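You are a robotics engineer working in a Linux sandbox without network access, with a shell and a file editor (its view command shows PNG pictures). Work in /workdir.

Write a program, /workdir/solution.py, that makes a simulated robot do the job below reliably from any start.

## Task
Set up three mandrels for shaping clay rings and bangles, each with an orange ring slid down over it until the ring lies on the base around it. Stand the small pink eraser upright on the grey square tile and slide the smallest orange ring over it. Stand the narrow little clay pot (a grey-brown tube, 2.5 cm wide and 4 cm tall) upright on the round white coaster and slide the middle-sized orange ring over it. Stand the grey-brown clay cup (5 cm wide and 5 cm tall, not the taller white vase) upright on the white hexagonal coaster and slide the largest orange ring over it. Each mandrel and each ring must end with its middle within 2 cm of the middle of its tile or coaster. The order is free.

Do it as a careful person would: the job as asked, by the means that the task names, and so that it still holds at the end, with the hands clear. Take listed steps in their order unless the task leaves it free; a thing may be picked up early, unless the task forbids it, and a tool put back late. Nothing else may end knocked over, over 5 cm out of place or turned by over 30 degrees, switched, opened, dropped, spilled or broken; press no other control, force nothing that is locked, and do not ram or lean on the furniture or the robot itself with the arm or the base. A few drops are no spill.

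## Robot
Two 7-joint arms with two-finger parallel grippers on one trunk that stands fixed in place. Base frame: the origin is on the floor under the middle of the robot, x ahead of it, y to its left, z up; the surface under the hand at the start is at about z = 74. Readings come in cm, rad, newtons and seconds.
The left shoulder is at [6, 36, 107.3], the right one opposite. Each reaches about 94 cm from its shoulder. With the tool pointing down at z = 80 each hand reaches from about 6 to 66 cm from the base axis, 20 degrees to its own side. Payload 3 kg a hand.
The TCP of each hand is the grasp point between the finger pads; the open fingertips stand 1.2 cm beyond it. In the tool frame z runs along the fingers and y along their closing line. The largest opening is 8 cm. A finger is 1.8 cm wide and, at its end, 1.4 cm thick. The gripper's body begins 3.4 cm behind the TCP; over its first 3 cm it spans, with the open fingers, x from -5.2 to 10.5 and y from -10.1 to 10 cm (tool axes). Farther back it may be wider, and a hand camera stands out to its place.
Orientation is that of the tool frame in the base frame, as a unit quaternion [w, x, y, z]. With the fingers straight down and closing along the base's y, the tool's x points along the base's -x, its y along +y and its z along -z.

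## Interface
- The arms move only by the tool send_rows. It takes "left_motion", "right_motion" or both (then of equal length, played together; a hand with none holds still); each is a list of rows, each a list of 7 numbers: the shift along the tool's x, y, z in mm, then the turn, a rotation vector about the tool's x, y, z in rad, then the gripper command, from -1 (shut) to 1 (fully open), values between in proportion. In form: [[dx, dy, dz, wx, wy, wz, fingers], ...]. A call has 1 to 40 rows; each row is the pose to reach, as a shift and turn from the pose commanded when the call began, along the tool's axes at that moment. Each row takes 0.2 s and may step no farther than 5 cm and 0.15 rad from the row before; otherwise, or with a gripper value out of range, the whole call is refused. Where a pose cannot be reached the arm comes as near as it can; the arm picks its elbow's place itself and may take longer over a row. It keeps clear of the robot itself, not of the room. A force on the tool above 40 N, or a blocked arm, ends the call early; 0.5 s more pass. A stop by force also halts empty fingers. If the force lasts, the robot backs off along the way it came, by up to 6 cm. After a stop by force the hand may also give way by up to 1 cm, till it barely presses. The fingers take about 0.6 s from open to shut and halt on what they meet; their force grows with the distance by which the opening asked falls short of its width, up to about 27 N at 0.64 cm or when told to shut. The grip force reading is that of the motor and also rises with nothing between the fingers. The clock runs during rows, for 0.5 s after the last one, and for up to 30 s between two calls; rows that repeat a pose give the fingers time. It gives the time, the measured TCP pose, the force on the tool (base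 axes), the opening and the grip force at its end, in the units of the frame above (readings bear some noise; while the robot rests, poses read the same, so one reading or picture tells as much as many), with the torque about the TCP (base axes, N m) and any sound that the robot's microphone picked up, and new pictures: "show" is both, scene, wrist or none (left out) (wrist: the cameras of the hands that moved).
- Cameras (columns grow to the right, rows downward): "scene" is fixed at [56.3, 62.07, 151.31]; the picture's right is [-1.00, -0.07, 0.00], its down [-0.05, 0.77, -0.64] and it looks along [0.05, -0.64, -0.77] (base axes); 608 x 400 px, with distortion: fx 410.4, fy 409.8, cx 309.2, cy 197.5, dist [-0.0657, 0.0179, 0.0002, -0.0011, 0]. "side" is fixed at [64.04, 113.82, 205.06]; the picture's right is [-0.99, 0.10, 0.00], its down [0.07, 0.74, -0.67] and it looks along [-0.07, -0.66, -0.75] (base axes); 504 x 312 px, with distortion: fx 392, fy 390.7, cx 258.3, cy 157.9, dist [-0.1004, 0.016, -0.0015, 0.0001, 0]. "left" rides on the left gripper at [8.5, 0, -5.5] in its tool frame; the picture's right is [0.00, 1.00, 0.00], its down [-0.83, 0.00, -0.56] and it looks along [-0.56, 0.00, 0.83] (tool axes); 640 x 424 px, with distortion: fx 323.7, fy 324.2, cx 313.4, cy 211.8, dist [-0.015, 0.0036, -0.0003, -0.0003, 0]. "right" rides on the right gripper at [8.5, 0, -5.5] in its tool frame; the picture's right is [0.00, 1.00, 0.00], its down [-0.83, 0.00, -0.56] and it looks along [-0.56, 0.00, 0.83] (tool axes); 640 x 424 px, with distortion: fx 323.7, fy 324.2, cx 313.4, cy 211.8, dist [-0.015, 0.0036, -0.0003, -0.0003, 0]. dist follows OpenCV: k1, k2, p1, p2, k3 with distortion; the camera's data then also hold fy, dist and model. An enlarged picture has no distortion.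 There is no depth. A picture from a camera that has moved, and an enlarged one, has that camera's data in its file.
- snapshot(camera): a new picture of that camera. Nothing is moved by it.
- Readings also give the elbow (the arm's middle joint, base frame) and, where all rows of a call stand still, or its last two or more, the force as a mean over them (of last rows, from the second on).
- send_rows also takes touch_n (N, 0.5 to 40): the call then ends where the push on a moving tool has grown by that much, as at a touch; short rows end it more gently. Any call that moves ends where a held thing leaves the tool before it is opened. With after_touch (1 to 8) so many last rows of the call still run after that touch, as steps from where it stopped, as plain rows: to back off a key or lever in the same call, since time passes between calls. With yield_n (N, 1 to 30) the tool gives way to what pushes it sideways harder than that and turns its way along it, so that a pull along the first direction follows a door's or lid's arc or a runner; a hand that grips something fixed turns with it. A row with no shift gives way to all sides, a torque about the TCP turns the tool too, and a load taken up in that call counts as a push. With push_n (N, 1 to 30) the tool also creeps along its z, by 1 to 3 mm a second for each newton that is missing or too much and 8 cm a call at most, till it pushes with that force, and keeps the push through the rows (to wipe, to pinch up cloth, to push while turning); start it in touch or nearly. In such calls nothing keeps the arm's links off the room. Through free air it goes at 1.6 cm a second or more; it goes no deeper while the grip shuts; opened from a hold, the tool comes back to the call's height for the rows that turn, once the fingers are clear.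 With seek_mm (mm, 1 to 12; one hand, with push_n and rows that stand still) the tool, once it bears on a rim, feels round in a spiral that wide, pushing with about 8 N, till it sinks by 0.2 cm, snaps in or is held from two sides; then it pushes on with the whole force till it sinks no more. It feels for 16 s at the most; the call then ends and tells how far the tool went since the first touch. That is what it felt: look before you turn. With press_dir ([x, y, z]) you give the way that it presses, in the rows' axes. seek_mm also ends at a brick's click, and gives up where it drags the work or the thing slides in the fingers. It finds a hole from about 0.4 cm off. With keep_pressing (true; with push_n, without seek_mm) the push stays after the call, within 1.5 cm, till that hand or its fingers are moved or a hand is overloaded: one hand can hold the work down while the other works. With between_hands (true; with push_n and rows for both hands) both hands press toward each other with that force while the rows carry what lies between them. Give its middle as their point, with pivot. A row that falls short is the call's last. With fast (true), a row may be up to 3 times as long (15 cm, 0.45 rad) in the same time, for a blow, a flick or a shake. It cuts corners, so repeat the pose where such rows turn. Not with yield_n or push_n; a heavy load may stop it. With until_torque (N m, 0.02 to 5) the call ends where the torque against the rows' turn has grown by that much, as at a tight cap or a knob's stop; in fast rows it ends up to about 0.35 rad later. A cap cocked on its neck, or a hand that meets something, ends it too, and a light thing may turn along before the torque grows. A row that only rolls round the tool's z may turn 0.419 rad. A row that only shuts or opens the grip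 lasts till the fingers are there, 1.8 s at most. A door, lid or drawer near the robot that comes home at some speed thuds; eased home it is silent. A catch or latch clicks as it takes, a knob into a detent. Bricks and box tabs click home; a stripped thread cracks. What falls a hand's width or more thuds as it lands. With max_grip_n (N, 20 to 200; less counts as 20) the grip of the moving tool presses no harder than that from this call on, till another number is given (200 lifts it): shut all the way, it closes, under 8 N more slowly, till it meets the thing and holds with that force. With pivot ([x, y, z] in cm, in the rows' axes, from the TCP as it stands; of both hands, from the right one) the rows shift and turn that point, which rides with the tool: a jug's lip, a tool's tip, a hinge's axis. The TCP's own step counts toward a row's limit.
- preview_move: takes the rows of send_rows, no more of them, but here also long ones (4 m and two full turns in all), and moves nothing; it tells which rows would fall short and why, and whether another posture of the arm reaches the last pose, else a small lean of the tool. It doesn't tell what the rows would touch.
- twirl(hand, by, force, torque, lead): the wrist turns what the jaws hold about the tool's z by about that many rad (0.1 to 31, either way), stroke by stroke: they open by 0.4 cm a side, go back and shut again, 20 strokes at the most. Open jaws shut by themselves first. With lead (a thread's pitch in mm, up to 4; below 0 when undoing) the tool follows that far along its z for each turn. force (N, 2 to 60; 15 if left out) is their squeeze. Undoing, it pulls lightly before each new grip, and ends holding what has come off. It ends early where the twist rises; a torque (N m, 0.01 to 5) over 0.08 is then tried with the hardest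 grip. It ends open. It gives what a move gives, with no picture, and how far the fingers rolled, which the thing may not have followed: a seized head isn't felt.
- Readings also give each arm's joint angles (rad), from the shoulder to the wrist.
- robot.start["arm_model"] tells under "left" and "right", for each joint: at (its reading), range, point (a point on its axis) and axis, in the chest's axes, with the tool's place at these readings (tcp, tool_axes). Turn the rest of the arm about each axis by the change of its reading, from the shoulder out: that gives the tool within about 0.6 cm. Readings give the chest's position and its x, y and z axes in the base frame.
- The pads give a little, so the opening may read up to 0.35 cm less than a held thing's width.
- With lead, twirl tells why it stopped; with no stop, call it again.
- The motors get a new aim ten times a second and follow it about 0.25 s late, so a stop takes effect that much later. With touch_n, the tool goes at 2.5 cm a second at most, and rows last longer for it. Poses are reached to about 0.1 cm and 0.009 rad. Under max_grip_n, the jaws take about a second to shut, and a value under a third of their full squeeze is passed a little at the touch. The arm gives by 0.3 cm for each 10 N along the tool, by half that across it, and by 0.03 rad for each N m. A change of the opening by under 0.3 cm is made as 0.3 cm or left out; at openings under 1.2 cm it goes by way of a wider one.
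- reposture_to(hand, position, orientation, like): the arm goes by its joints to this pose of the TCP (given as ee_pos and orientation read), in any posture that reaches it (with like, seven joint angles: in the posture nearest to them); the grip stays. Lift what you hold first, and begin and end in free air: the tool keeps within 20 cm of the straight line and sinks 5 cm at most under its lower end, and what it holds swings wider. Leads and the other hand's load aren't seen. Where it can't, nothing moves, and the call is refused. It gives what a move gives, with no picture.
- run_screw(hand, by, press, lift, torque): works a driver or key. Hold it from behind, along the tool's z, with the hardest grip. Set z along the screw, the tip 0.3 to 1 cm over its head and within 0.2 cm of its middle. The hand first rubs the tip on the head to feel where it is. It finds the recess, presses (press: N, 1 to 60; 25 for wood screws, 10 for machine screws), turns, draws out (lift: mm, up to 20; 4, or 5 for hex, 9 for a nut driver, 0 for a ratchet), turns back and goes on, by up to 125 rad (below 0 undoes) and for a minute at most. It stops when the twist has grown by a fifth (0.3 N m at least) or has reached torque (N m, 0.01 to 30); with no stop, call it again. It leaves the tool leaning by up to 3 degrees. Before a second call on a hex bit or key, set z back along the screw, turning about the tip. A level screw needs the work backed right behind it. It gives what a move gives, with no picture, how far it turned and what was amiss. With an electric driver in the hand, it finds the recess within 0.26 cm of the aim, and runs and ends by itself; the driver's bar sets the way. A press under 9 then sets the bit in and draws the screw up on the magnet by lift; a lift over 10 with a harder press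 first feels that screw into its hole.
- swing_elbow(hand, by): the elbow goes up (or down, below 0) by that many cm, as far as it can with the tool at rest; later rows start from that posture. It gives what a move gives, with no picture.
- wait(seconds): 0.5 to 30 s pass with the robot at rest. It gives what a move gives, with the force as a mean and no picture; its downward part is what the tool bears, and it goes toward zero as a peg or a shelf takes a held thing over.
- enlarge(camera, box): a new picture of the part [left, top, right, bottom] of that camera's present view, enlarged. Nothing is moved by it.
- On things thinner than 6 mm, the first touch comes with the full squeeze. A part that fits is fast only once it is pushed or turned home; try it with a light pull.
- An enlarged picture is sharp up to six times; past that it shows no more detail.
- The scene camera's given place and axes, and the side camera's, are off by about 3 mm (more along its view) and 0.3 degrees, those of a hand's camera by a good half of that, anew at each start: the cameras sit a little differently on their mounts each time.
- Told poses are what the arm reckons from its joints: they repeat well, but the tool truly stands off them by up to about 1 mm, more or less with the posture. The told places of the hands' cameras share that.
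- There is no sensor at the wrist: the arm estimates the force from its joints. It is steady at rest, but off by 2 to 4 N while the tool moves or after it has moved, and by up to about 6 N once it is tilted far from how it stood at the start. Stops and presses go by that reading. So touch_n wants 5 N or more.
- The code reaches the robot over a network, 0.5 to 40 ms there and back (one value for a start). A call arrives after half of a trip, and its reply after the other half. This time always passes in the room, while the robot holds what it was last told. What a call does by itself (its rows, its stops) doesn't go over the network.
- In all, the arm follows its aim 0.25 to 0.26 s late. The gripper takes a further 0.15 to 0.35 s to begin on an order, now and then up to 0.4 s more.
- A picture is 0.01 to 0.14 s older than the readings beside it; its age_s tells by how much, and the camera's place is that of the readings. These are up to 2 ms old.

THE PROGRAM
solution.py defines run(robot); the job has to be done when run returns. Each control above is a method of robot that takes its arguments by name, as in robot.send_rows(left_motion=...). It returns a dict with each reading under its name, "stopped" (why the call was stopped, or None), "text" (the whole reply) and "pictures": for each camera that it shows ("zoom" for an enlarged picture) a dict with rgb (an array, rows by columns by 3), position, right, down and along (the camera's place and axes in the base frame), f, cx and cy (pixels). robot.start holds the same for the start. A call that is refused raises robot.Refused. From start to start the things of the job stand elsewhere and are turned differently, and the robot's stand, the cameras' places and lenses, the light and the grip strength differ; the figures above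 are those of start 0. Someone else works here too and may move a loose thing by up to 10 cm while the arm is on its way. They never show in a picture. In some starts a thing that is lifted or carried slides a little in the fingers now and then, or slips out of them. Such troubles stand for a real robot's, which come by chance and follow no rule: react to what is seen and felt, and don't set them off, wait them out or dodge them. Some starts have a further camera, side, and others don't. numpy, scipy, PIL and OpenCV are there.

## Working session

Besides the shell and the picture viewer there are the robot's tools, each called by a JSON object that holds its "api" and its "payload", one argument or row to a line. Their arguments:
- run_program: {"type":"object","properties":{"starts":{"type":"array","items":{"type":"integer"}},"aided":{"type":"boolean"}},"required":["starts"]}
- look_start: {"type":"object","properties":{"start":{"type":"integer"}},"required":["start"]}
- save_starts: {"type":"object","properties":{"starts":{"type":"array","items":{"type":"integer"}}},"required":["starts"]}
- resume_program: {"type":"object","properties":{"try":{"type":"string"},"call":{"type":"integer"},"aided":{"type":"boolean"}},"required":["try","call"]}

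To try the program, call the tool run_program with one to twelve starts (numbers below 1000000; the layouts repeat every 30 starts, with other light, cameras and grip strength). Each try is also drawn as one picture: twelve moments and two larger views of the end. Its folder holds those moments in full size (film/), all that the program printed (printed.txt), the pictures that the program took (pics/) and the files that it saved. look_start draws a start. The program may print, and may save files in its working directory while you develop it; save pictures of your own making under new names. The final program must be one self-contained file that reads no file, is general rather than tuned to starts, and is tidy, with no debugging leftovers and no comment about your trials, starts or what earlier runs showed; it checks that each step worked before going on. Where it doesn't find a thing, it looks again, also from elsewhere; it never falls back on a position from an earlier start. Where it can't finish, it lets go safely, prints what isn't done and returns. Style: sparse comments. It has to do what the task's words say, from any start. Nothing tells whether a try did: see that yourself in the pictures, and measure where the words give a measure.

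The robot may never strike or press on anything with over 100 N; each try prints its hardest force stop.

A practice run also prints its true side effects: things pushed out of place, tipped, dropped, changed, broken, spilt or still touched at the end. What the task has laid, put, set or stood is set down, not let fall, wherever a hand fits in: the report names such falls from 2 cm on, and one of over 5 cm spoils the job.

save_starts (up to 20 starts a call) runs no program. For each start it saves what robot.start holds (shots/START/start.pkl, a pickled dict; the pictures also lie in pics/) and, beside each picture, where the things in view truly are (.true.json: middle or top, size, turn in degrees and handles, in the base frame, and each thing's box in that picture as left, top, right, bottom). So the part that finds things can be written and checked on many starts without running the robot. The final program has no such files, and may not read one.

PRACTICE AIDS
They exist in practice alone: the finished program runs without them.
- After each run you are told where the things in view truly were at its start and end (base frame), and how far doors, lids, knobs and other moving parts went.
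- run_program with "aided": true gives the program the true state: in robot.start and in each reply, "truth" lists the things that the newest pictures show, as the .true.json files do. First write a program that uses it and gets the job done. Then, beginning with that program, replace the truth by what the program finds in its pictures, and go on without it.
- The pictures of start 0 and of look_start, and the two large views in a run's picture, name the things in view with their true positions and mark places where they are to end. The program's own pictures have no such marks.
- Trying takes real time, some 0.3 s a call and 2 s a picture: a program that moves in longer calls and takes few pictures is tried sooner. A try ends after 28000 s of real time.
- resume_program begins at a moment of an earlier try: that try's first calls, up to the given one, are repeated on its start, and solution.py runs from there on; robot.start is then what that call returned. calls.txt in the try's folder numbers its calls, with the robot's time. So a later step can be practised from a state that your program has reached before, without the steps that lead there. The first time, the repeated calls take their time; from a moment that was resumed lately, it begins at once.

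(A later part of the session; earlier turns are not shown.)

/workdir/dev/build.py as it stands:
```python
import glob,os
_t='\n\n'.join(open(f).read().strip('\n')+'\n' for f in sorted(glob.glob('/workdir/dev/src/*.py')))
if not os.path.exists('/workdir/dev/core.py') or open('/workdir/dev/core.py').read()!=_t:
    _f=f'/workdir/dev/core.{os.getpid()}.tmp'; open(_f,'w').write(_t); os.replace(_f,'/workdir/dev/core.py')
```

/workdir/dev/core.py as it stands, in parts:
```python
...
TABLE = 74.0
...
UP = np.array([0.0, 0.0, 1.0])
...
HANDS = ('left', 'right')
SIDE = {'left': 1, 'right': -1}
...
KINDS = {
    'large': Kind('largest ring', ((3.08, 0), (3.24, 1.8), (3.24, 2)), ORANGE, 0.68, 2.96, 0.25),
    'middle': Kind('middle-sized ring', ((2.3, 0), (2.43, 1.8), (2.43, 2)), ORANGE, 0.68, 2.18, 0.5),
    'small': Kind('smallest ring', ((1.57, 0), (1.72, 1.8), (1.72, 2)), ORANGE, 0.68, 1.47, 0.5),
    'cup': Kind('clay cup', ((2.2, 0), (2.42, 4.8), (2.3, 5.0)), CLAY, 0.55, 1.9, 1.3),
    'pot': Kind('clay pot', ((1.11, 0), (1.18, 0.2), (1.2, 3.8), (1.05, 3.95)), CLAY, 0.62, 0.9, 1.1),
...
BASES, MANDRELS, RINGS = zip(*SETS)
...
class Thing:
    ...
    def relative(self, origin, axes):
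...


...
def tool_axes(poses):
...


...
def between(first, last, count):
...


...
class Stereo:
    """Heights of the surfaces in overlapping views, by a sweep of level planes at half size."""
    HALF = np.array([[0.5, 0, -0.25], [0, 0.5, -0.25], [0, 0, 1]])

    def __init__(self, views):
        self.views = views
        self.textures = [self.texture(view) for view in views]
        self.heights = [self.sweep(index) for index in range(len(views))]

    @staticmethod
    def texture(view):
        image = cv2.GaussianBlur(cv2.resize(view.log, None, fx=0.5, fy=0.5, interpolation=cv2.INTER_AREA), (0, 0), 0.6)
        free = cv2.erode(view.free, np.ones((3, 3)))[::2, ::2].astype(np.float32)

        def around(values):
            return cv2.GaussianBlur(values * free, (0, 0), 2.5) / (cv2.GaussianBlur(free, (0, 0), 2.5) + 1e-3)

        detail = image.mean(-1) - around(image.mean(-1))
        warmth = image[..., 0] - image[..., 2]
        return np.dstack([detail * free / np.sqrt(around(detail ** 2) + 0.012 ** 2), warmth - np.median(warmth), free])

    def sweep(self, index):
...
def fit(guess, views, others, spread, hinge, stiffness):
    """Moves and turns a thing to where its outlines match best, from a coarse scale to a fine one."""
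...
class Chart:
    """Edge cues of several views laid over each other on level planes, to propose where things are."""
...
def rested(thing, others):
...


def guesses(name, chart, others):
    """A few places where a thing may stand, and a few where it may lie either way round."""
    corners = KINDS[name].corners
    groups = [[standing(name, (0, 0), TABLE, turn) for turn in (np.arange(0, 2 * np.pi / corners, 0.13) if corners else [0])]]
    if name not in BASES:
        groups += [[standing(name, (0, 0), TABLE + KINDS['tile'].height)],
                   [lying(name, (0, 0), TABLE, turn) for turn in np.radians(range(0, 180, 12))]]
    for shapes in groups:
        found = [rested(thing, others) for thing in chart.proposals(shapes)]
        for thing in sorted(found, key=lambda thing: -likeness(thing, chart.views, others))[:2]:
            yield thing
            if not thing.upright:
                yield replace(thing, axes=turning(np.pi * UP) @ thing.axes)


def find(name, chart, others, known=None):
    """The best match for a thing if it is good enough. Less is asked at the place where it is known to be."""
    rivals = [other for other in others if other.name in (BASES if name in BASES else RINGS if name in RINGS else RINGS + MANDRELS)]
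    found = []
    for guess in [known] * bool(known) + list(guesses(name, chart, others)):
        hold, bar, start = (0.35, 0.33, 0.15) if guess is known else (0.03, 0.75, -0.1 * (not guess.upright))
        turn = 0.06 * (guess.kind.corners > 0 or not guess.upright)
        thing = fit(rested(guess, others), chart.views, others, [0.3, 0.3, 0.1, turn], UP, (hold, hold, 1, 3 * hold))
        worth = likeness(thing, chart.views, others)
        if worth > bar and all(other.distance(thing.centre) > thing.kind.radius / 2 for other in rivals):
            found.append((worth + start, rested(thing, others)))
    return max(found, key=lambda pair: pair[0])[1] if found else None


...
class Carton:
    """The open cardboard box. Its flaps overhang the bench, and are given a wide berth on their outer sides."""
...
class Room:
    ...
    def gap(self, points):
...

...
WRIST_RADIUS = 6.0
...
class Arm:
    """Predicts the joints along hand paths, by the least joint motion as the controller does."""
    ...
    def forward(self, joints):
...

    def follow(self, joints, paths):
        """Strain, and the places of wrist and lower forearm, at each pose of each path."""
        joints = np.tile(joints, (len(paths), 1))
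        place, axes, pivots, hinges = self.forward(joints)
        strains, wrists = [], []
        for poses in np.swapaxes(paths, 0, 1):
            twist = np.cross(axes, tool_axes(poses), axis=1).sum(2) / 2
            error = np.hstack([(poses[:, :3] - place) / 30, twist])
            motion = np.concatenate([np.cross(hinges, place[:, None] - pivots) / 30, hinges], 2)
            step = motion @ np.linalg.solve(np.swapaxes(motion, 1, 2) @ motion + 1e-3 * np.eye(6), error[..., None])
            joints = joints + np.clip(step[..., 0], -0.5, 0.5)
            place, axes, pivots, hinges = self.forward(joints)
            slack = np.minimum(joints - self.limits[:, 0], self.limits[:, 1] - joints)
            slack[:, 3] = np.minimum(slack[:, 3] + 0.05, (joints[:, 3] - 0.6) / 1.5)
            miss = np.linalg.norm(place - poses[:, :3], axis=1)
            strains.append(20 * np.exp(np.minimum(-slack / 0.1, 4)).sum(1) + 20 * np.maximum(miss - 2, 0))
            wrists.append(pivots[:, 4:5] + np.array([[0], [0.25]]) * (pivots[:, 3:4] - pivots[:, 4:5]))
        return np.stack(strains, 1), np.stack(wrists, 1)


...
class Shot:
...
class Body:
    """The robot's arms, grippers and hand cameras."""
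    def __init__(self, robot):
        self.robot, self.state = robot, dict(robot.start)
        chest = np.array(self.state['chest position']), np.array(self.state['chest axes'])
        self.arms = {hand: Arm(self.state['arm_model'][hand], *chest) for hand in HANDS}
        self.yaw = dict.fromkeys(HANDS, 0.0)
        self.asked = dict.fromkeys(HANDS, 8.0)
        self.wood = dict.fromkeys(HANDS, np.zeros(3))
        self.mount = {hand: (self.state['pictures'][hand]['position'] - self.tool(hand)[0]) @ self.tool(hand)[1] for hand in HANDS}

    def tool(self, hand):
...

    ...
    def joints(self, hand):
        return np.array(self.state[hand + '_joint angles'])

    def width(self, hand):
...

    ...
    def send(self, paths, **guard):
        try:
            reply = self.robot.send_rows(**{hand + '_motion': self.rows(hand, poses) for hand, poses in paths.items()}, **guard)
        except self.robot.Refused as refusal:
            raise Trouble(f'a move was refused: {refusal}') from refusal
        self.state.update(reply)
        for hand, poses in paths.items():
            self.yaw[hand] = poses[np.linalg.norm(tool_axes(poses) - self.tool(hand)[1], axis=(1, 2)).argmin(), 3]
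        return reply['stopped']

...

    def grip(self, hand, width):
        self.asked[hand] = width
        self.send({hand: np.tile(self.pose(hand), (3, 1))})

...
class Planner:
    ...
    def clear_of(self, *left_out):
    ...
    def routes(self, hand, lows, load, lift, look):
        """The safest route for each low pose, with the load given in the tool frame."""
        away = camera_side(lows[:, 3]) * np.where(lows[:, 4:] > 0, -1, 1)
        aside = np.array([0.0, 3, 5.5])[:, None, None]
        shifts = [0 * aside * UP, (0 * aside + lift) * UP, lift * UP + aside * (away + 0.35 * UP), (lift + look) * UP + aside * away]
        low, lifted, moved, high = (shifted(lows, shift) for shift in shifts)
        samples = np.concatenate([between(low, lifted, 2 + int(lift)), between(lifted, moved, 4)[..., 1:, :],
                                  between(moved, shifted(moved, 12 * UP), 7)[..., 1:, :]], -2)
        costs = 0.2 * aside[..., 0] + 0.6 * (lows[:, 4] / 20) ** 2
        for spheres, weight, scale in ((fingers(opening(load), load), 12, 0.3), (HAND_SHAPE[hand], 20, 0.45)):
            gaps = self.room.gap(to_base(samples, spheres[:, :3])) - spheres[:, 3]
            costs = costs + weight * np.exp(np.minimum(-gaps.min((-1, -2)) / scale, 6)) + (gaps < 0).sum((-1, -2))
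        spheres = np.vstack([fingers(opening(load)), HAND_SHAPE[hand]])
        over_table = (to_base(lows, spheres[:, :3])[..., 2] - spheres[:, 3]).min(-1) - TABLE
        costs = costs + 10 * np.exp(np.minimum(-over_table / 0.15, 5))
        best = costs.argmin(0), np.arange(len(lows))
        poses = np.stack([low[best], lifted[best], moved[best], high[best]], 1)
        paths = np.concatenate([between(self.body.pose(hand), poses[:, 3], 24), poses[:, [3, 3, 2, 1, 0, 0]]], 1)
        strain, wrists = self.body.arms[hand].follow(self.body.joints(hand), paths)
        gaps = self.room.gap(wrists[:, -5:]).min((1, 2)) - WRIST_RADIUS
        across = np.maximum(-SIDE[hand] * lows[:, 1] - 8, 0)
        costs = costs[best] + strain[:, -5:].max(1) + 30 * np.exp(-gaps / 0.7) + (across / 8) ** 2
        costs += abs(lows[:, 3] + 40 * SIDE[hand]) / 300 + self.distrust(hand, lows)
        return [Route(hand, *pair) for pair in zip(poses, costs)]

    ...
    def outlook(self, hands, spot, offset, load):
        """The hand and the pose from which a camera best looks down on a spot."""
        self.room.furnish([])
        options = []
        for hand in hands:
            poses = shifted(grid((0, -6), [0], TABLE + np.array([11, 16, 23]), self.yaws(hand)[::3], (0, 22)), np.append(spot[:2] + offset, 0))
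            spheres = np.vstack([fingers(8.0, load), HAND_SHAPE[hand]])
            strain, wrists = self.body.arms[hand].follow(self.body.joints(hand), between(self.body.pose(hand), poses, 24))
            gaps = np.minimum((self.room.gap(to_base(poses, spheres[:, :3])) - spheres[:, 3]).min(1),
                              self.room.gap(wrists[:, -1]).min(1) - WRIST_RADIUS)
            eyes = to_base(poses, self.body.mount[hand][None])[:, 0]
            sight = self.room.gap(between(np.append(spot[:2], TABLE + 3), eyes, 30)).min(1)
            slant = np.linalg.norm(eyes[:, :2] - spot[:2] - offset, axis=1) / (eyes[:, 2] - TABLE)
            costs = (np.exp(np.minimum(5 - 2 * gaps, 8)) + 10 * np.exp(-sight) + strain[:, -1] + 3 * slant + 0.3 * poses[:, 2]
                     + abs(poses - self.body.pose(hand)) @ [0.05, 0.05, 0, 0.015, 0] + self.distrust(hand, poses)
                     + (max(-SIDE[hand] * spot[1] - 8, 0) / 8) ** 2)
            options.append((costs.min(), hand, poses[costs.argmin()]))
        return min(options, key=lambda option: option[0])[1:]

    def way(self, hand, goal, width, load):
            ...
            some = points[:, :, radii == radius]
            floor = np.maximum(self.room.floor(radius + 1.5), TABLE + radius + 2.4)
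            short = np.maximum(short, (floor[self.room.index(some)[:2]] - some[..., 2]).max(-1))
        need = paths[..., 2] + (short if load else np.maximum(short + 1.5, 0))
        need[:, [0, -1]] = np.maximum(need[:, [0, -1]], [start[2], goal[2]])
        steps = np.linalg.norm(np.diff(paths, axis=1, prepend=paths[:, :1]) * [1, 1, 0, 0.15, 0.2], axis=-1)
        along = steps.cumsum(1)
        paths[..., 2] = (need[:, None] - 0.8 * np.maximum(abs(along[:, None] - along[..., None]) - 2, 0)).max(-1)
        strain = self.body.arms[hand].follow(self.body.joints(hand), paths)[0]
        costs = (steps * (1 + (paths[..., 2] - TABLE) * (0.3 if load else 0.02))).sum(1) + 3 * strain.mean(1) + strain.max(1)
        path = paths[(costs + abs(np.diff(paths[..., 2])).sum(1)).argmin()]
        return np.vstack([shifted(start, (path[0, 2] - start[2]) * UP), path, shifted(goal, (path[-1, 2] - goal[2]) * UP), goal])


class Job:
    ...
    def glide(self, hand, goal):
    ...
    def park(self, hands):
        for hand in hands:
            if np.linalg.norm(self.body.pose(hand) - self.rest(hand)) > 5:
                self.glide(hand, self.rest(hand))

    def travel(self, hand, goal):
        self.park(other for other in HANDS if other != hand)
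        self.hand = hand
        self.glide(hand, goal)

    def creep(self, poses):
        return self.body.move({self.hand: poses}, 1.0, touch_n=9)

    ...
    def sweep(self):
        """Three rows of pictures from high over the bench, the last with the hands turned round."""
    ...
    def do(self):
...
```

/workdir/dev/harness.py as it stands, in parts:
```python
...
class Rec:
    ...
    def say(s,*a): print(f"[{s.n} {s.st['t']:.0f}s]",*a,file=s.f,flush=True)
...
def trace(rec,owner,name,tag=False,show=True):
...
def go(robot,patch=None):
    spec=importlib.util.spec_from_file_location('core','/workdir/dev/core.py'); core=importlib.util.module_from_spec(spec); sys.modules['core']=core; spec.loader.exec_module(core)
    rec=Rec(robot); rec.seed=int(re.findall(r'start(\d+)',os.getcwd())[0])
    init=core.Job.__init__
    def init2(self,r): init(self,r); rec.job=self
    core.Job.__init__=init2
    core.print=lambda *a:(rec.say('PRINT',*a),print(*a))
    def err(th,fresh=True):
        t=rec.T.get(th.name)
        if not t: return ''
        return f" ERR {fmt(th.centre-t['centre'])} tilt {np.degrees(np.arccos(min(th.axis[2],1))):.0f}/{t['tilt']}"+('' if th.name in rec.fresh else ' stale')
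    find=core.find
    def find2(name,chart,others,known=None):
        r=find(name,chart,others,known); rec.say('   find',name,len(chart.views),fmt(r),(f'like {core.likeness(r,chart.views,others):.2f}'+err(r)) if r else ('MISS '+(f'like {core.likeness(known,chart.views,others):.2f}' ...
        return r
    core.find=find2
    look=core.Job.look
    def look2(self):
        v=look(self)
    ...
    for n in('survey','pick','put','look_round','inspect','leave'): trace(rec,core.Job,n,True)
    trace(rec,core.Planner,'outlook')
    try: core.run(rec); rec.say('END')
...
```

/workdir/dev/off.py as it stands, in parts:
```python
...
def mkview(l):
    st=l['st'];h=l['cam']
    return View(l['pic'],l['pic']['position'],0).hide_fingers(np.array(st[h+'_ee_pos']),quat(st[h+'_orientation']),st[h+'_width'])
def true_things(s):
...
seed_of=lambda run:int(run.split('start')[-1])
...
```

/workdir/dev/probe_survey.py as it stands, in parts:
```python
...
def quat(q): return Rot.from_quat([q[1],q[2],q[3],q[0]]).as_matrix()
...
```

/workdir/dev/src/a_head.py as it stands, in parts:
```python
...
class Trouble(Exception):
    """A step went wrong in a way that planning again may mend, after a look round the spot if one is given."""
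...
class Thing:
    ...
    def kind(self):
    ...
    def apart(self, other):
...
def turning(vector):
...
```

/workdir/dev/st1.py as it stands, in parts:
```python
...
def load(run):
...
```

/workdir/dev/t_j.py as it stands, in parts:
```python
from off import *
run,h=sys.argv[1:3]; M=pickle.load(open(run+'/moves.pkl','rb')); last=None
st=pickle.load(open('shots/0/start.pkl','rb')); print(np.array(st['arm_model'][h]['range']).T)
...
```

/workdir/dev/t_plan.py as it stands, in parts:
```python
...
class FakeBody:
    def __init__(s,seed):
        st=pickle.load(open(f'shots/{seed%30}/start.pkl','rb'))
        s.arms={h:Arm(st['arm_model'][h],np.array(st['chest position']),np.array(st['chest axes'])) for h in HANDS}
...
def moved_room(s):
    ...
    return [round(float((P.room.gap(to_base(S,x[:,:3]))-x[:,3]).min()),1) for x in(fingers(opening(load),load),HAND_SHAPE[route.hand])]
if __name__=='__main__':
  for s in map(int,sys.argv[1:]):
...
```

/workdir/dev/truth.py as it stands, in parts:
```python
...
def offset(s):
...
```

```bash
cd /workdir && cat > dev/t_ik.py <<'E'
from off import *
def fol(arm,q,P,R):
    q=q[None].copy(); place,axes,piv,hin=arm.forward(q)
    for p,r in zip(P,R):
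      for _ in range(2):
        tw=np.cross(axes,r[None],axis=1).sum(2)/2; err=np.hstack([(p-place)/30,tw])
        M=np.concatenate([np.cross(hin,place[:,None]-piv)/30,hin],2)
        q=q+(M@np.linalg.solve(np.swapaxes(M,1,2)@M+1e-3*np.eye(6),err[...,None]))[...,0]
        place,axes,piv,hin=arm.forward(q)
    return q[0]
for run in sys.argv[1:]:
    M=pickle.load(open(run+'/moves.pkl','rb')); s=seed_of(run); st=pickle.load(open(f'shots/{s if s<40 else s%30}/start.pkl','rb'))
    for h in HANDS:
        arm=Arm(st['arm_model'][h],np.array(st['chest position']),np.array(st['chest axes'])); prev=M[0][3]
        for n,name,tag,s_,kw in M[1:]:
            if name=='send_rows' and h+'_motion' in kw:
                rows=np.array(kw[h+'_motion']); o=np.array(prev[h+'_ee_pos']); a=quat(prev[h+'_orientation']); q0=np.array(prev[h+'_joint angles']); q1=np.array(s_[h+'_joint angles'])
                if abs(q1-q0).max()>.5:
                    q=fol(arm,q0,o+rows[:,:3]@a.T/10,a@turning(rows[:,3:6]))
                    print(h[0],n,tag,np.round(s_[h+'_ee_pos']),q1,'err',(q-q1)[[0,2,4]])
            prev=s_
E
python3 dev/t_ik.py runs/014_start34
```

```text
l 19 survey [ 62.  30. 104.] [ 0.01  0.08  0.1   2.05 -0.01  1.01 -1.2 ] err [-0.  0. -0.]
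l 20 survey [ 62.  30. 104.] [-0.05  0.08  0.16  2.05 -0.02  1.01 -3.02] err [ 0. -0.  0.]
l 21 survey [ 66.  31. 104.] [-0.07  0.03  0.13  2.35 -0.25  0.17 -2.85] err [-0.    0.    0.02]
l 24 survey [ 66.  17. 104.] [ 0.1   0.1   0.18  2.21 -0.62  0.3  -2.32] err [-0.   -0.   -0.01]
l 30 survey [ 48.  30. 106.] [ 0.1  -0.36  0.04  2.49  0.02  1.01 -1.44] err [-0.01  0.   -0.  ]
l 31 survey [ 36.  66. 110.] [-0.49 -0.41 -0.27  2.4  -0.12  1.14 -0.69] err [-0.02  0.02  0.01]
l 32 pick [43. 21. 86.] [-1.01 -0.19  1.47  2.82 -0.34  0.19  1.32] err [ 0.02 -0.04 -0.05]
l 33 pick [ 37. -20.  83.] [-1.4  -0.76  2.47  1.85  0.23  0.71  1.55] err [-0.13  0.14 -0.16]
l 40 put [71. -6. 81.] [-2.12 -1.25  2.37  0.99  0.58  1.16  1.65] err [-0.04  0.08 -0.09]
l 44 look_round [68. -6. 85.] [-2.1  -0.94  2.48  1.46  1.12  0.95  1.5 ] err [-0.04  0.06 -0.05]
l 50 put [67. -8. 87.] [-2.12 -1.05  2.46  1.12  0.67  1.25  0.41] err [-0.02  0.05 -0.04]
l 51 put [70. -6. 81.] [-2.13 -1.11  2.47  1.24  0.82  0.94 -0.85] err [-0.11  0.18 -0.2 ]
l 61 pick [78. 17. 83.] [-2.19 -1.17  2.18  1.4   0.98  0.94  0.19] err [-0.01  0.01 -0.01]
l 67 put [70. -6. 83.] [-2.11 -1.07  2.46  1.29  0.84  0.92 -0.88] err [-0.    0.01 -0.01]
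l 77 pick [50. 15. 84.] [-1.57 -0.54  2.09  2.39  0.85  0.64 -0.67] err [ 0.01 -0.01  0.  ]
l 83 put [63.  6. 82.] [-1.92 -0.91  2.29  1.72  0.81  0.96 -0.66] err [-0.    0.01 -0.  ]
l 84 look_round [66.  5. 85.] [-1.95 -1.01  2.27  1.48  0.42  1.13 -1.25] err [-0.01  0.02 -0.02]
l 90 pick [51. 44. 90.] [-1.75 -0.5   1.72  2.5   0.3   0.65 -1.6 ] err [-0.   -0.    0.02]
l 91 pick [ 36.  66. 110.] [-1.77 -0.63  0.85  2.38  0.48  1.24 -1.19] err [ 0.01 -0.01 -0.01]
l 111 pick [ 68.  34. 110.] [-1.99 -0.71  1.67  1.69  0.71  1.42 -0.41] err [-0.    0.01 -0.  ]
l 118 put [63.  5. 84.] [-1.74 -1.07  2.02  1.75  1.1   1.1   0.59] err [ 0.01 -0.01  0.01]
l 128 pick [41. -6. 85.] [-1.12 -0.72  2.06  2.25  1.09  0.63 -0.53] err [ 0. -0. -0.]
l 134 put [76.  6. 83.] [-2.11 -1.19  2.17  1.31  1.1   1.02 -0.61] err [-0.    0.01 -0.02]
l 160 inspect [65. -6. 85.] [-1.88 -1.07  2.22  1.4   0.89  1.11 -1.36] err [-0.    0.01 -0.01]
l 164 inspect [70.  6. 85.] [-1.91 -0.97  2.28  1.7   0.56  0.61 -2.38] err [-0.   -0.    0.01]
l 172 survey [48. 43. 95.] [-1.36 -0.67  1.36  2.63  0.64  0.72 -2.24] err [ 0. -0. -0.]
l 173 survey [ 36.  66. 110.] [-1.94 -0.78  0.96  2.37  0.63  1.33 -1.31] err [-0. -0. -0.]
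l 174 survey [ 51.  29. 104.] [-1.76 -0.99  1.49  1.89  0.7   1.98 -0.55] err [-0.  0. -0.]
l 192 survey [ 62.  30. 104.] [-1.71 -0.92  1.49  1.98  0.94  1.39 -1.83] err [ 0. -0.  0.]
l 193 survey [ 62.  30. 104.] [-1.69 -0.55  1.64  2.02  0.61  1.15 -3.45] err [-0.   -0.    0.01]
l 194 survey [ 66.  27. 104.] [-1.58 -0.27  1.77  2.32  0.5   0.21 -3.33] err [ 0.07 -0.08  0.46]
l 203 survey [ 48.  30. 106.] [-1.06 -0.79  1.05  2.44  0.7   1.26 -1.99] err [ 0.01 -0.   -0.01]
l 204 survey [ 36.  66. 110.] [-1.85 -0.69  0.91  2.37  0.54  1.29 -1.24] err [ 0.   -0.    0.01]
l 205 survey [ 51.  33. 104.] [-1.81 -0.86  1.55  1.92  0.59  1.88 -0.54] err [-0.  0. -0.]
l 223 survey [ 62.  30. 104.] [-1.69 -0.75  1.56  2.    0.79  1.28 -1.75] err [ 0.    0.01 -0.02]
l 224 survey [ 62.  30. 104.] [-1.74 -0.35  1.76  2.04  0.39  1.07 -3.31] err [ 0.   -0.01  0.02]
l 225 survey [ 66.  31. 104.] [-1.67 -0.17  1.79  2.35  0.41  0.18 -3.35] err [ 0.03 -0.03  0.1 ]
l 234 survey [ 48.  30. 106.] [-1.04 -0.76  1.04  2.44  0.69  1.24 -1.98] err [ 0.01 -0.   -0.01]
l 235 survey [ 36.  66. 110.] [-1.82 -0.68  0.88  2.38  0.53  1.27 -1.23] err [-0.01  0.01 -0.  ]
r 19 survey [ 62. -15. 104.] [ 0.23  0.18  0.14  1.92 -0.03  1.05 -0.93] err [ 0.01 -0.01  0.01]
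r 20 survey [ 62. -15. 104.] [ 0.09  0.19  0.28  1.92 -0.06  1.04 -2.75] err [ 0.01 -0.01 -0.  ]
r 21 survey [ 66.  -8. 104.] [ 0.26  0.2   0.18  2.06 -0.72  0.42 -2.11] err [ 0.   -0.    0.01]
r 30 survey [ 48. -30. 106.] [ 0.02 -0.36  0.11  2.48  0.04  1.02 -1.46] err [-0.04  0.04  0.02]
r 31 survey [ 36. -66. 110.] [-0.59 -0.4  -0.18  2.41 -0.08  1.13 -0.72] err [-0.  0.  0.]
r 92 pick [ 51. -23.  97.] [-0.1  -0.09  0.38  2.46  0.05  0.77 -0.16] err [-0.04  0.04  0.01]
r 93 pick [62.  7. 85.] [ 0.32  0.8   0.41  1.54 -0.38  0.88  0.17] err [ 0. -0. -0.]
r 109 pick [ 53. -27. 102.] [-0.06 -0.14  0.25  2.37  0.04  0.93 -0.05] err [-0.04  0.04  0.01]
r 110 pick [ 36. -66. 110.] [-0.46 -0.42 -0.29  2.41 -0.13  1.14 -0.67] err [ 0.01 -0.01 -0.01]
r 174 survey [ 51. -13. 104.] [0.02 0.27 0.41 1.8  0.13 1.64 0.41] err [-0.01  0.01  0.  ]
r 192 survey [ 62. -15. 104.] [-0.03  0.19  0.41  1.92 -0.08  1.04 -0.9 ] err [-0.01  0.01 -0.01]
r 193 survey [ 62. -15. 104.] [-0.17  0.21  0.56  1.92 -0.13  1.04 -2.69] err [-0.01  0.01  0.  ]
r 194 survey [ 66. -12. 104.] [-0.05  0.17  0.43  2.12 -0.76  0.39 -2.15] err [-0.  0. -0.]
r 200 survey [ 66. -35. 104.] [-0.37  0.03  0.37  2.37 -0.1   0.15 -3.04] err [-0.01  0.01  0.01]
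r 203 survey [ 48. -30. 106.] [-0.37 -0.41  0.48  2.47  0.21  1.04 -1.61] err [ 0.07 -0.07 -0.03]
r 204 survey [ 36. -66. 110.] [-0.99 -0.41  0.18  2.41  0.08  1.13 -0.85] err [-0.01  0.01  0.01]
r 205 survey [ 51.  -9. 104.] [-0.39  0.47  0.98  1.74 -0.06  1.63  0.65] err [-0.03  0.03 -0.01]
r 223 survey [ 62. -15. 104.] [-0.72  0.43  1.2   1.9  -0.44  1.12 -0.66] err [ 0.03 -0.04  0.04]
r 224 survey [ 62. -15. 104.] [-0.84  0.74  1.46  1.87 -0.78  1.28 -2.29] err [-0.  0. -0.]
r 225 survey [ 66.  -8. 104.] [-0.69  0.57  1.29  2.   -1.29  0.78 -1.84] err [ 0. -0. -0.]
r 234 survey [ 48. -30. 106.] [-1.92  0.65  2.18  2.44 -0.57  1.18 -0.96] err [-0.02  0.01  0.01]
r 235 survey [ 36. -66. 110.] [-2.64  0.9   2.12  2.35 -0.74  1.43 -0.17] err [-0.1   0.04  0.08]
```

```bash
cd /workdir && python3 - <<'E'
import re
def sub(f,a,b,n=1):
    s=open(f).read(); assert a in s,(f,a); open(f,'w').write(s.replace(a,b) if n==0 else s.replace(a,b,n))
F='dev/src/bb_find.py'
sub(F,"chart.views, others))[:2]:","chart.views, others))[:3]:")
sub(F,"""    rivals = [other for other in others if other.name in (BASES if name in BASES else RINGS if name in RINGS else RINGS + MANDRELS)]
""","""    excluding = (Carton.name, *(BASES if name in BASES else RINGS if name in RINGS else RINGS + MANDRELS))
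    rivals = [other for other in others if other.name in excluding]
""")
F='dev/src/d_arm.py'
sub(F,'''    def follow(self, joints, paths):
        """Strain, and the places of wrist and lower forearm, at each pose of each path."""
        joints = np.tile(joints, (len(paths), 1))
        place, axes, pivots, hinges = self.forward(joints)
        strains, wrists = [], []
''','''    def facing(self, spots):
        """Joints and poses with the elbow on top, the fingers down and the arm turned toward each spot."""
        offsets = spots[:, :2] - self.pivots[0, :2]
        joints = np.outer(np.arctan2(offsets[:, 1], offsets[:, 0]), [-1, 0, 0, 0, 0, 0, -1]) + [0, -0.1, 0, 2.1, 0, np.pi - 2, 0]
        return joints, np.pad(self.forward(joints)[0], ((0, 0), (0, 2)))

    def reach(self, paths):
        """Strain and wrist places along paths that are approached in that posture."""
        joints, poses = self.facing(paths[:, 0])
        strain, wrists, _ = self.follow(joints, np.concatenate([between(poses, paths[:, 0], 16), paths], 1))
        return strain[:, 16:], wrists[:, 16:]

    def follow(self, joints, paths):
        """Strain and the places of wrist and lower forearm at each pose of each path, and the last joints."""
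        joints = joints + np.zeros((len(paths), 1))
        place, axes, pivots, hinges = self.forward(joints)
        strains, wrists = [], []
''')
sub(F,"return np.stack(strains, 1), np.stack(wrists, 1)","return np.stack(strains, 1), np.stack(wrists, 1), joints")
sub(F,'''    def grip(self, hand, width):''','''    def home(self, hand):
        """The joints and the pose at which an arm rests."""
        joints, poses = self.arms[hand].facing(np.array([[46, 60 * SIDE[hand]]]))
        return joints[0], poses[0]

    def twisted(self, hand):
        return abs(self.joints(hand)[2]) > 0.6

    def untwist(self, hand):
        """Takes out the twist that the upper arm gathers as the hand goes to and fro."""
        joints, pose = self.home(hand)
        try:
            self.state.update(self.robot.reposture_to(hand=hand, position=pose[:3].tolist(), orientation=[0, 0, 1, 0], like=joints.tolist()))
        except self.robot.Refused as refusal:
            print(f'The {hand} arm keeps its posture: {refusal}')

    def grip(self, hand, width):''')
F='dev/src/e_plan.py'
sub(F,'''        paths = np.concatenate([between(self.body.pose(hand), poses[:, 3], 24), poses[:, [3, 3, 2, 1, 0, 0]]], 1)
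        strain, wrists = self.body.arms[hand].follow(self.body.joints(hand), paths)
        gaps = self.room.gap(wrists[:, -5:]).min((1, 2)) - WRIST_RADIUS
''','''        strain, wrists = self.body.arms[hand].reach(poses[:, [3, 2, 1, 0, 0]])
        gaps = self.room.gap(wrists).min((1, 2)) - WRIST_RADIUS
''')
sub(F,"strain[:, -5:].max(1)","strain.max(1)")
sub(F,"self.body.arms[hand].follow(self.body.joints(hand), between(self.body.pose(hand), poses, 24))","self.body.arms[hand].reach(poses[:, None])")
sub(F,'''        strain = self.body.arms[hand].follow(self.body.joints(hand), paths)[0]
        costs = (steps * (1 + (paths[..., 2] - TABLE) * (0.3 if load else 0.02))).sum(1) + 3 * strain.mean(1) + strain.max(1)
        path = paths[(costs + abs(np.diff(paths[..., 2])).sum(1)).argmin()]
''','''        strain, _, joints = self.body.arms[hand].follow(self.body.joints(hand), paths)
        costs = (steps * (1 + (paths[..., 2] - TABLE) * (0.3 if load else 0.02))).sum(1) + abs(np.diff(paths[..., 2])).sum(1)
        path = paths[(costs + 3 * strain.mean(1) + 2 * strain.max(1) + 40 * joints[:, 2] ** 2).argmin()]
''')
F='dev/src/f_job.py'
sub(F,'''    @staticmethod
    def rest(hand):
        return np.array([36, 66 * SIDE[hand], TABLE + 36, 0.0, 0.0])
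''','''    def rest(self, hand):
        return self.body.home(hand)[1]
''')
sub(F,'''                self.glide(hand, self.rest(hand))

    def travel(self, hand, goal):
        self.park(other for other in HANDS if other != hand)
''','''                self.glide(hand, self.rest(hand))
            if np.linalg.norm(self.body.joints(hand) - self.body.home(hand)[0]) > 0.3:
                self.body.untwist(hand)

    def travel(self, hand, goal):
        self.park(other for other in HANDS if other != hand)
        if self.body.twisted(hand) and not self.load:
            self.park([hand])
''')
E
cat > dev/sim.py <<'E'
from t_plan import *
import core
def fol(arm,q,P,R):
    q=q[None].copy(); place,axes,piv,hin=arm.forward(q); out=[]
    for p,r in zip(P,R):
      for _ in range(2):
        tw=np.cross(axes,r[None],axis=1).sum(2)/2; err=np.hstack([(p-place)/30,tw])
        M=np.concatenate([np.cross(hin,place[:,None]-piv)/30,hin],2)
        q=q+(M@np.linalg.solve(np.swapaxes(M,1,2)@M+1e-3*np.eye(6),err[...,None]))[...,0]
        place,axes,piv,hin=arm.forward(q)
      out.append(q[0])
    return np.array(out)
class Robot:
    Refused=ValueError
    def __init__(s,seed):
        s.start=pickle.load(open(f'shots/{seed%30}/start.pkl','rb')); st=s.start
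        s.arms={h:Arm(st['arm_model'][h],np.array(st['chest position']),np.array(st['chest axes'])) for h in HANDS}
        s.q={h:np.array(st[h+'_joint angles']) for h in HANDS}; s.w=dict.fromkeys(HANDS,8.); s.t=0; s.rec=[]; s.job=None; s.nrep=0
    def read(s):
        r={'stopped':None}
        for h in HANDS:
            p,a,_,_=s.arms[h].forward(s.q[h][None]); r[h+'_ee_pos']=p[0]; r[h+'_orientation']=np.roll(Rotation.from_matrix(a[0]).as_quat(),1); r[h+'_joint angles']=s.q[h]; r[h+'_width']=s.w[h]
        return r
    def send_rows(s,**kw):
        for h in HANDS:
            if h+'_motion' in kw:
                rows=np.array(kw[h+'_motion']); d=np.diff(np.vstack([np.zeros(7),rows]),axis=0); assert np.linalg.norm(d[:,:3],axis=1).max()<=50 and len(rows)<=40
                p,a,_,_=s.arms[h].forward(s.q[h][None]); Q=fol(s.arms[h],s.q[h],p+rows[:,:3]@a[0].T/10,a[0]@turning(rows[:,3:6])); s.q[h]=Q[-1]; L=s.arms[h].limits
                sl=np.minimum(Q-L[:,0],L[:,1]-Q); s.rec.append((h,sl.min(),sl.min(0).argmin(),abs(Q[:,2]).max(),Q))
                s.w[h]=(rows[-1,6]+1)*4
                if s.w[h]==0: s.w[h]=2*KINDS[s.job.name].radius
        s.t+=len(rows)*.2+.5; return s.read()
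    def reposture_to(s,hand,position,orientation,like): s.q[hand]=np.array(like); s.t+=3; s.nrep+=1; return s.read()
class Sim(Job):
    def survey(s):
        s.body.state.update(s.body.robot.read()); s.sweep(); s.things.update(true_things(s.seed)); s.planner=Planner(moved_room(s.seed),s.body,s.things,s.failed); s.surveys+=1
    def look(s): return None
    def sight(s,n,v): return np.zeros(3)
    def review(s,n,c): pass
    def look_down(s,spot,offs):
        for o in offs: s.travel(*s.planner.outlook(HANDS,spot,o,None))
    def pick(s,n,r):
        s.name=n; P=s.planner; P.clear_of(n); s.txt=f'{n:7}{r.hand:6}pick {r.cost:5.1f} yaw {r.poses[0,3]:4.0f} t {r.poses[0,4]:3.0f} {gaps(P,r,s.things[n].relative(r.poses[0,:3],tool_axes(r.poses[0])))}'; s.c=r.cost; s.k=len(s.body.robot.rec); Job.pick(s,n,r); s.order.append(n[:3]+r.hand[0].upper())
    def put(s,goal,r):
        P=s.planner; P.clear_of(s.load.name,goal.base,goal.mandrel); g=gaps(P,r,s.load); Job.put(s,goal,r); R=s.body.robot.rec[s.k:]; w=min(R,key=lambda x:x[1]); q3=max(x[3] for x in R)
        if s.c+r.cost>11 or not goal.base or w[1]<.12 or q3>1.3 or VERB: print(f'{s.seed:2}',s.txt,f'| put {r.cost:5.1f} yaw {r.poses[0,3]:4.0f} t {r.poses[0,4]:3.0f}',g,goal.base,goal.spot,f'slack {w[1]:.2f} j{w[2]+1} q3 {q3:.1f}')
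VERB=os.environ.get('V')
Body.shoot=lambda s,h,p=None:Shot(h,p,*s.tool(h),s.width(h))
def sim(seed):
    R=Robot(seed); J=Sim(R); R.job=J; J.seed=seed; J.order=[]; J.edge=70+offset(seed)[0]; t=time.time(); J.do()
    w=min(R.rec,key=lambda x:x[1]); print(seed,*J.order,f'sim {R.t:.0f}s cpu {time.time()-t:.0f}s rep {R.nrep} slack {w[1]:.2f} j{w[2]+1} q3 {max(x[3] for x in R.rec):.1f}',flush=True); return J
if __name__=='__main__':
    for s in sys.argv[1:]: sim(int(s))
E
python3 dev/build.py; (python3 dev/sim.py $(seq 0 2 28) > /tmp/a.txt 2>&1 & python3 dev/sim.py $(seq 1 2 29) > /tmp/b.txt 2>&1; wait); cat /tmp/a.txt /tmp/b.txt
```

```text
0 eraL smaL potL midL cupL larL sim 153s cpu 8s rep 1 slack 0.51 j6 q3 0.7
2 eraL smaL potR midL cupL larL sim 179s cpu 9s rep 3 slack 0.21 j4 q3 0.8
 4 eraser right pick   1.9 yaw   50 t -17 [1.3, 2.4] | put   2.4 yaw  -40 t -17 [7.0, 1.6] tile [0. 0.] slack 0.02 j4 q3 1.0
 4 small  left  pick   4.2 yaw   20 t  -9 [0.4, 1.9] | put   0.6 yaw  -60 t  -9 [5.0, 2.4] tile [0. 0.] slack 0.57 j1 q3 1.9
4 eraR smaL potL midL cupL larL sim 177s cpu 9s rep 2 slack 0.02 j4 q3 1.9
6 eraL smaL potL midL cupL larL sim 162s cpu 9s rep 2 slack 0.45 j4 q3 0.4
 8 eraser left  pick  37.7 yaw  -90 t -34 [-0.1, -0.1] | put   3.8 yaw  -70 t -26 [5.8, 1.4] tile [0. 0.] slack 0.67 j2 q3 1.0
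8 potL midL cupL larL eraL smaL sim 178s cpu 19s rep 2 slack 0.34 j4 q3 1.0
10 eraL smaL potL midL cupL larL sim 166s cpu 12s rep 2 slack 0.37 j4 q3 0.6
12 eraser left  pick  20.6 yaw  -20 t -17 [0.1, 0.7] | put   0.9 yaw  -20 t -17 [7.0, 2.7] None [36.5 -5.5] slack 0.53 j6 q3 0.8
12 small  left  pick   8.4 yaw  -50 t -34 [1.1, 0.7] | put  12.9 yaw  -90 t -38 [4.4, 0.5] tile [0. 0.] slack 0.35 j4 q3 1.0
12 potR midL cupL larL eraL eraL smaL sim 223s cpu 47s rep 3 slack 0.22 j4 q3 1.1
14 eraL smaL potR midL cupL larL sim 179s cpu 9s rep 3 slack 0.21 j4 q3 0.8
16 eraL smaL potR midL cupL larL sim 176s cpu 13s rep 2 slack 0.25 j4 q3 0.8
18 eraL smaL potR midL cupL larL sim 202s cpu 10s rep 4 slack 0.35 j4 q3 0.9
20 eraL smaL potL midL cupL larL sim 167s cpu 10s rep 2 slack 0.30 j4 q3 0.8
22 small  left  pick   3.4 yaw   10 t -34 [1.1, 2.8] | put  11.2 yaw  -80 t -38 [3.7, 0.7] tile [0. 0.] slack 0.33 j6 q3 0.7
22 eraL potL midL cupL larL smaL sim 163s cpu 27s rep 1 slack 0.33 j6 q3 0.8
24 eraser left  pick   4.3 yaw -150 t   0 [0.6, 1.4] | put   0.1 yaw  -40 t   0 [6.2, 3.1] None [39.  -3.5] slack 0.32 j4 q3 0.4
24 pot    right pick   1.3 yaw   90 t   0 [1.0, 2.4] | put   0.0 yaw   40 t  -0 [4.8, 7.1] round [0. 0.] slack 0.77 j4 q3 1.4
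24 eraL eraL smaL potR midL cupL larL sim 207s cpu 14s rep 1 slack 0.13 j7 q3 1.4
26 eraL smaL potR midL cupL larL sim 181s cpu 9s rep 2 slack 0.23 j4 q3 1.2
28 eraL smaL potL midL cupL larL sim 171s cpu 9s rep 2 slack 0.37 j4 q3 0.6
1 eraL smaL potR midL cupL larL sim 180s cpu 9s rep 3 slack 0.21 j4 q3 0.8
3 eraL smaL potR midL cupL larL sim 180s cpu 9s rep 3 slack 0.21 j4 q3 0.8
 5 middle left  pick  13.1 yaw   20 t -17 [0.0, 1.8] | put   0.5 yaw  -40 t -17 [4.1, 7.4] round [0. 0.] slack 0.60 j4 q3 0.5
5 eraL smaL potR midL cupL larL sim 194s cpu 10s rep 3 slack 0.37 j4 q3 0.7
 7 eraser right pick   3.7 yaw   40 t -30 [2.3, 1.8] | put   2.2 yaw  170 t -26 [6.4, 2.7] None [57. -1.] slack 0.29 j4 q3 0.6
 7 small  right pick  24.0 yaw  -50 t -17 [0.4, 0.2] | put   0.9 yaw   30 t -17 [5.5, 3.3] None [56.5 -1.5] slack 0.40 j2 q3 0.4
7 eraR eraL potL midL cupL larL smaR smaL sim 251s cpu 32s rep 5 slack 0.29 j4 q3 1.1
 9 eraser right pick   3.3 yaw   30 t -17 [3.4, 1.4] | put   1.5 yaw  -50 t -17 [5.5, 1.7] tile [-0.85  0.85] slack 0.01 j4 q3 2.5
9 eraR smaL potL midL cupL larL sim 182s cpu 12s rep 2 slack 0.01 j4 q3 2.5
11 eraser left  pick  63.6 yaw  -70 t -34 [1.7, -0.5] | put   7.4 yaw  -50 t -34 [4.5, 0.8] tile [-0.85  0.85] slack 0.55 j6 q3 0.4
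11 small  left  pick   3.9 yaw  -60 t -34 [1.1, 1.4] | put  13.7 yaw  -60 t -38 [4.1, 0.4] tile [0. 0.] slack 0.49 j6 q3 0.6
11 potR midL cupL larL eraL smaL sim 170s cpu 37s rep 1 slack 0.37 j4 q3 0.6
13 eraser left  pick  12.8 yaw  -30 t -24 [3.0, 1.4] | put   2.9 yaw  -80 t -24 [3.7, 1.6] tile [0.  1.2] slack 0.41 j6 q3 0.8
13 potL midL cupL larL eraL smaL sim 187s cpu 37s rep 2 slack 0.36 j6 q3 1.2
15 middle left  pick  10.6 yaw   20 t -24 [0.1, 1.1] | put   1.0 yaw  -80 t -24 [3.5, 6.4] round [0. 0.] slack 0.47 j7 q3 1.0
15 cup    left  pick   7.1 yaw  -50 t   0 [1.4, 2.5] | put   0.0 yaw  -40 t  -0 [5.2, 3.8] hex [0. 0.] slack 0.42 j4 q3 1.3
15 eraL smaL potR midL cupL larL sim 202s cpu 13s rep 4 slack 0.37 j4 q3 1.3
17 eraser left  pick  69.1 yaw -100 t -34 [0.0, -0.4] | put   2.9 yaw  -70 t -34 [4.3, 2.0] tile [0.  1.2] slack 0.45 j2 q3 1.0
17 potL midL cupL larL eraL smaL sim 177s cpu 37s rep 1 slack 0.40 j7 q3 1.0
19 cup    right pick  10.2 yaw  160 t  34 [5.1, 1.2] | put   2.2 yaw  150 t  34 [5.7, 4.3] hex [0. 0.] slack 0.04 j4 q3 0.3
19 eraL smaL potL midL cupR larL sim 188s cpu 10s rep 1 slack 0.04 j4 q3 0.5
21 eraser left  pick  13.2 yaw  -10 t -17 [4.2, 1.4] | put   0.9 yaw  -80 t -17 [6.2, 2.5] tile [0. 0.] slack 0.48 j7 q3 0.8
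21 potR midL cupL larL eraL smaL sim 187s cpu 21s rep 3 slack 0.37 j4 q3 0.9
23 eraL smaL potL midL cupL larL sim 163s cpu 12s rep 1 slack 0.36 j4 q3 0.5
25 eraser left  pick  28.3 yaw  -50 t -34 [0.8, -0.0] | put   5.5 yaw  -80 t -34 [3.2, 0.9] tile [0.  1.2] slack 0.50 j2 q3 0.8
25 small  left  pick   1.0 yaw  -50 t   0 [2.1, 1.6] | put   0.2 yaw  -40 t  -0 [6.3, 2.6] None [46.5 -2. ] slack 0.61 j4 q3 0.9
25 small  left  pick   2.8 yaw -100 t -34 [5.1, 2.8] | put  13.2 yaw  -80 t -38 [3.0, 0.4] tile [0. 0.] slack 0.53 j2 q3 1.0
25 potL midL cupL larL eraL smaL smaL sim 201s cpu 40s rep 2 slack 0.46 j4 q3 1.0
27 eraL smaL potL midL cupL larL sim 171s cpu 8s rep 1 slack 0.17 j4 q3 0.6
29 eraser left  pick   8.6 yaw  -70 t -34 [0.4, 1.2] | put   4.2 yaw  -80 t -34 [2.8, 1.6] tile [0.  1.2] slack 0.45 j4 q3 0.2
29 cup    left  pick   6.8 yaw  -60 t  -9 [1.0, 2.3] | put   0.1 yaw  -40 t  -9 [4.4, 4.6] hex [0. 0.] slack 0.36 j4 q3 1.3
29 small  left  pick   7.5 yaw  -50 t -34 [1.1, 0.7] | put   7.9 yaw  -90 t -38 [2.4, 1.2] tile [0. 0.] slack 0.39 j6 q3 0.8
29 eraL potR midL cupL larL smaL sim 195s cpu 26s rep 2 slack 0.34 j7 q3 1.3
```

```bash
cd /workdir && cat > dev/ed.py <<'E'
def sub(f,a,b,n=1):
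    f={'a':'a_head','b':'b_view','bb':'bb_find','c':'c_room','d':'d_arm','e':'e_plan','f':'f_job'}[f]; f=f'/workdir/dev/src/{f}.py'
    s=open(f).read(); assert a in s,(f,a); open(f,'w').write(s.replace(a,b) if n==0 else s.replace(a,b,n))
E
python3 - <<'E'
import sys; sys.path.insert(0,'dev')
from ed import sub
sub('e',"""        vias[:-1, :2] = turns[:, :2]
""","""        vias[:-1, :2], vias[:, 2] = turns[:, :2], max(start[2], goal[2])
""")
sub('e',"2 * strain.max(1) + 40","4 * strain.max(1) + 40")
sub('f',"""                thing = find(name, chart, self.others(name), self.things.pop(name, None))
                if thing:
                    self.things[name] = thing
""","""                known, others = self.things.pop(name, None), self.others(name)
                covered = known and name in BASES and any(self.on_base(thing, known) for thing in self.things.values())
                if thing := find(name, chart, others, known) or covered and known:
                    self.things[name] = thing
""")
sub('f','''    def sight(self, name, views):
        """Confirms in the newest view that a thing is in its place; returns by how much that is corrected."""
        known = self.things[name]
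        seen = find(name, Chart(views[-1:], known.centre, 9), self.others(name), known)
        if seen is None or seen.apart(known) > 1.5 or seen.axis @ known.axis < 0.95:
            raise Trouble(f'the {known.kind.label} is not where it was', known.centre)
        if len(views) > 1 and seen.apart(known) < 0.7:
            seen = rested(fit(seen, views, self.others(name), [0.2, 0.2, 0.1, 0], UP, (0, 0, 1, 0)), self.others(name))
''','''    def sight(self, name, views):
        """Confirms in a first view that a thing is in its place, or refines that with a second; returns the correction."""
        known, others = self.things[name], self.others(name)
        if len(views) > 1:
            seen = rested(fit(known, views, others, [0.2, 0.2, 0.1, 0], UP, (0.3, 0.3, 1, 0)), others)
        else:
            seen = find(name, Chart(views, known.centre, 9), others, known)
        if seen is None or seen.apart(known) > 1.5 or seen.axis @ known.axis < 0.95:
            raise Trouble(f'the {known.kind.label} is not where it was', known.centre)
''')
sub('f','''    def on_base(self, name, base):
        thing, base = self.things.get(name), self.things.get(base)
        return bool(thing and base) and thing.upright and thing.apart(base) < 1.85 and thing.foot > TABLE + 0.3

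    def complete(self, base, mandrel, ring):
        return (self.on_base(mandrel, base) and self.on_base(ring, base)
                and self.things[ring].apart(self.things[mandrel]) < KINDS[ring].bore)
''','''    @staticmethod
    def on_base(thing, base):
        return bool(thing and base) and thing.upright and thing.apart(base) < 1.85 and thing.foot > TABLE + 0.3

    def complete(self, *names):
        base, mandrel, ring = map(self.things.get, names)
        return self.on_base(mandrel, base) and self.on_base(ring, base) and ring.apart(mandrel) < ring.kind.bore
''')
sub('f',"stood = self.on_base(mandrel, base)","stood = self.on_base(self.things[mandrel], self.things[base])")
sub('e',"'tile': 1.2","'tile': 1.1")
E
python3 - <<'E'
s=open('/workdir/dev/harness.py').read()
s=s.replace("""    look=core.Job.look
""","""    sight=core.Job.sight
    def sight2(self,name,views):
        r=sight(self,name,views)
        if len(views)>1: rec.say('   refine',name,'like 1',err(self.things[name]))
        return r
    core.Job.sight=sight2
    look=core.Job.look
""")
s=s.replace("trace(rec,core.Planner,'outlook')","trace(rec,core.Planner,'outlook'); trace(rec,core.Body,'untwist')")
open('/workdir/dev/harness.py','w').write(s)
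E
python3 dev/build.py; python3 dev/sim.py 4 9 19; cat solution.py
```

```text
 4 eraser right pick   1.9 yaw   50 t -17 [1.3, 2.4] | put   2.4 yaw  -40 t -17 [7.0, 1.6] tile [0. 0.] slack 0.03 j4 q3 1.0
 4 small  left  pick   4.2 yaw   20 t  -9 [0.4, 1.9] | put   0.6 yaw  -60 t  -9 [5.0, 2.4] tile [0. 0.] slack 0.58 j2 q3 2.0
4 eraR smaL potL midL cupL larL sim 177s cpu 9s rep 1 slack 0.03 j4 q3 2.0
 9 eraser right pick   3.3 yaw   30 t -17 [3.4, 1.4] | put   1.6 yaw  -50 t -17 [5.6, 1.6] tile [-0.78  0.78] slack 0.01 j4 q3 2.5
9 eraR smaL potL midL cupL larL sim 187s cpu 12s rep 3 slack 0.01 j4 q3 2.5
19 cup    right pick  10.2 yaw  160 t  34 [5.1, 1.2] | put   2.2 yaw  150 t  34 [5.7, 4.3] hex [0. 0.] slack 0.04 j4 q3 0.5
19 eraL smaL potL midL cupR larL sim 198s cpu 9s rep 3 slack 0.04 j4 q3 0.6
import sys; sys.path.insert(0,'/workdir/dev')
import harness
def run(robot): harness.go(robot)
```

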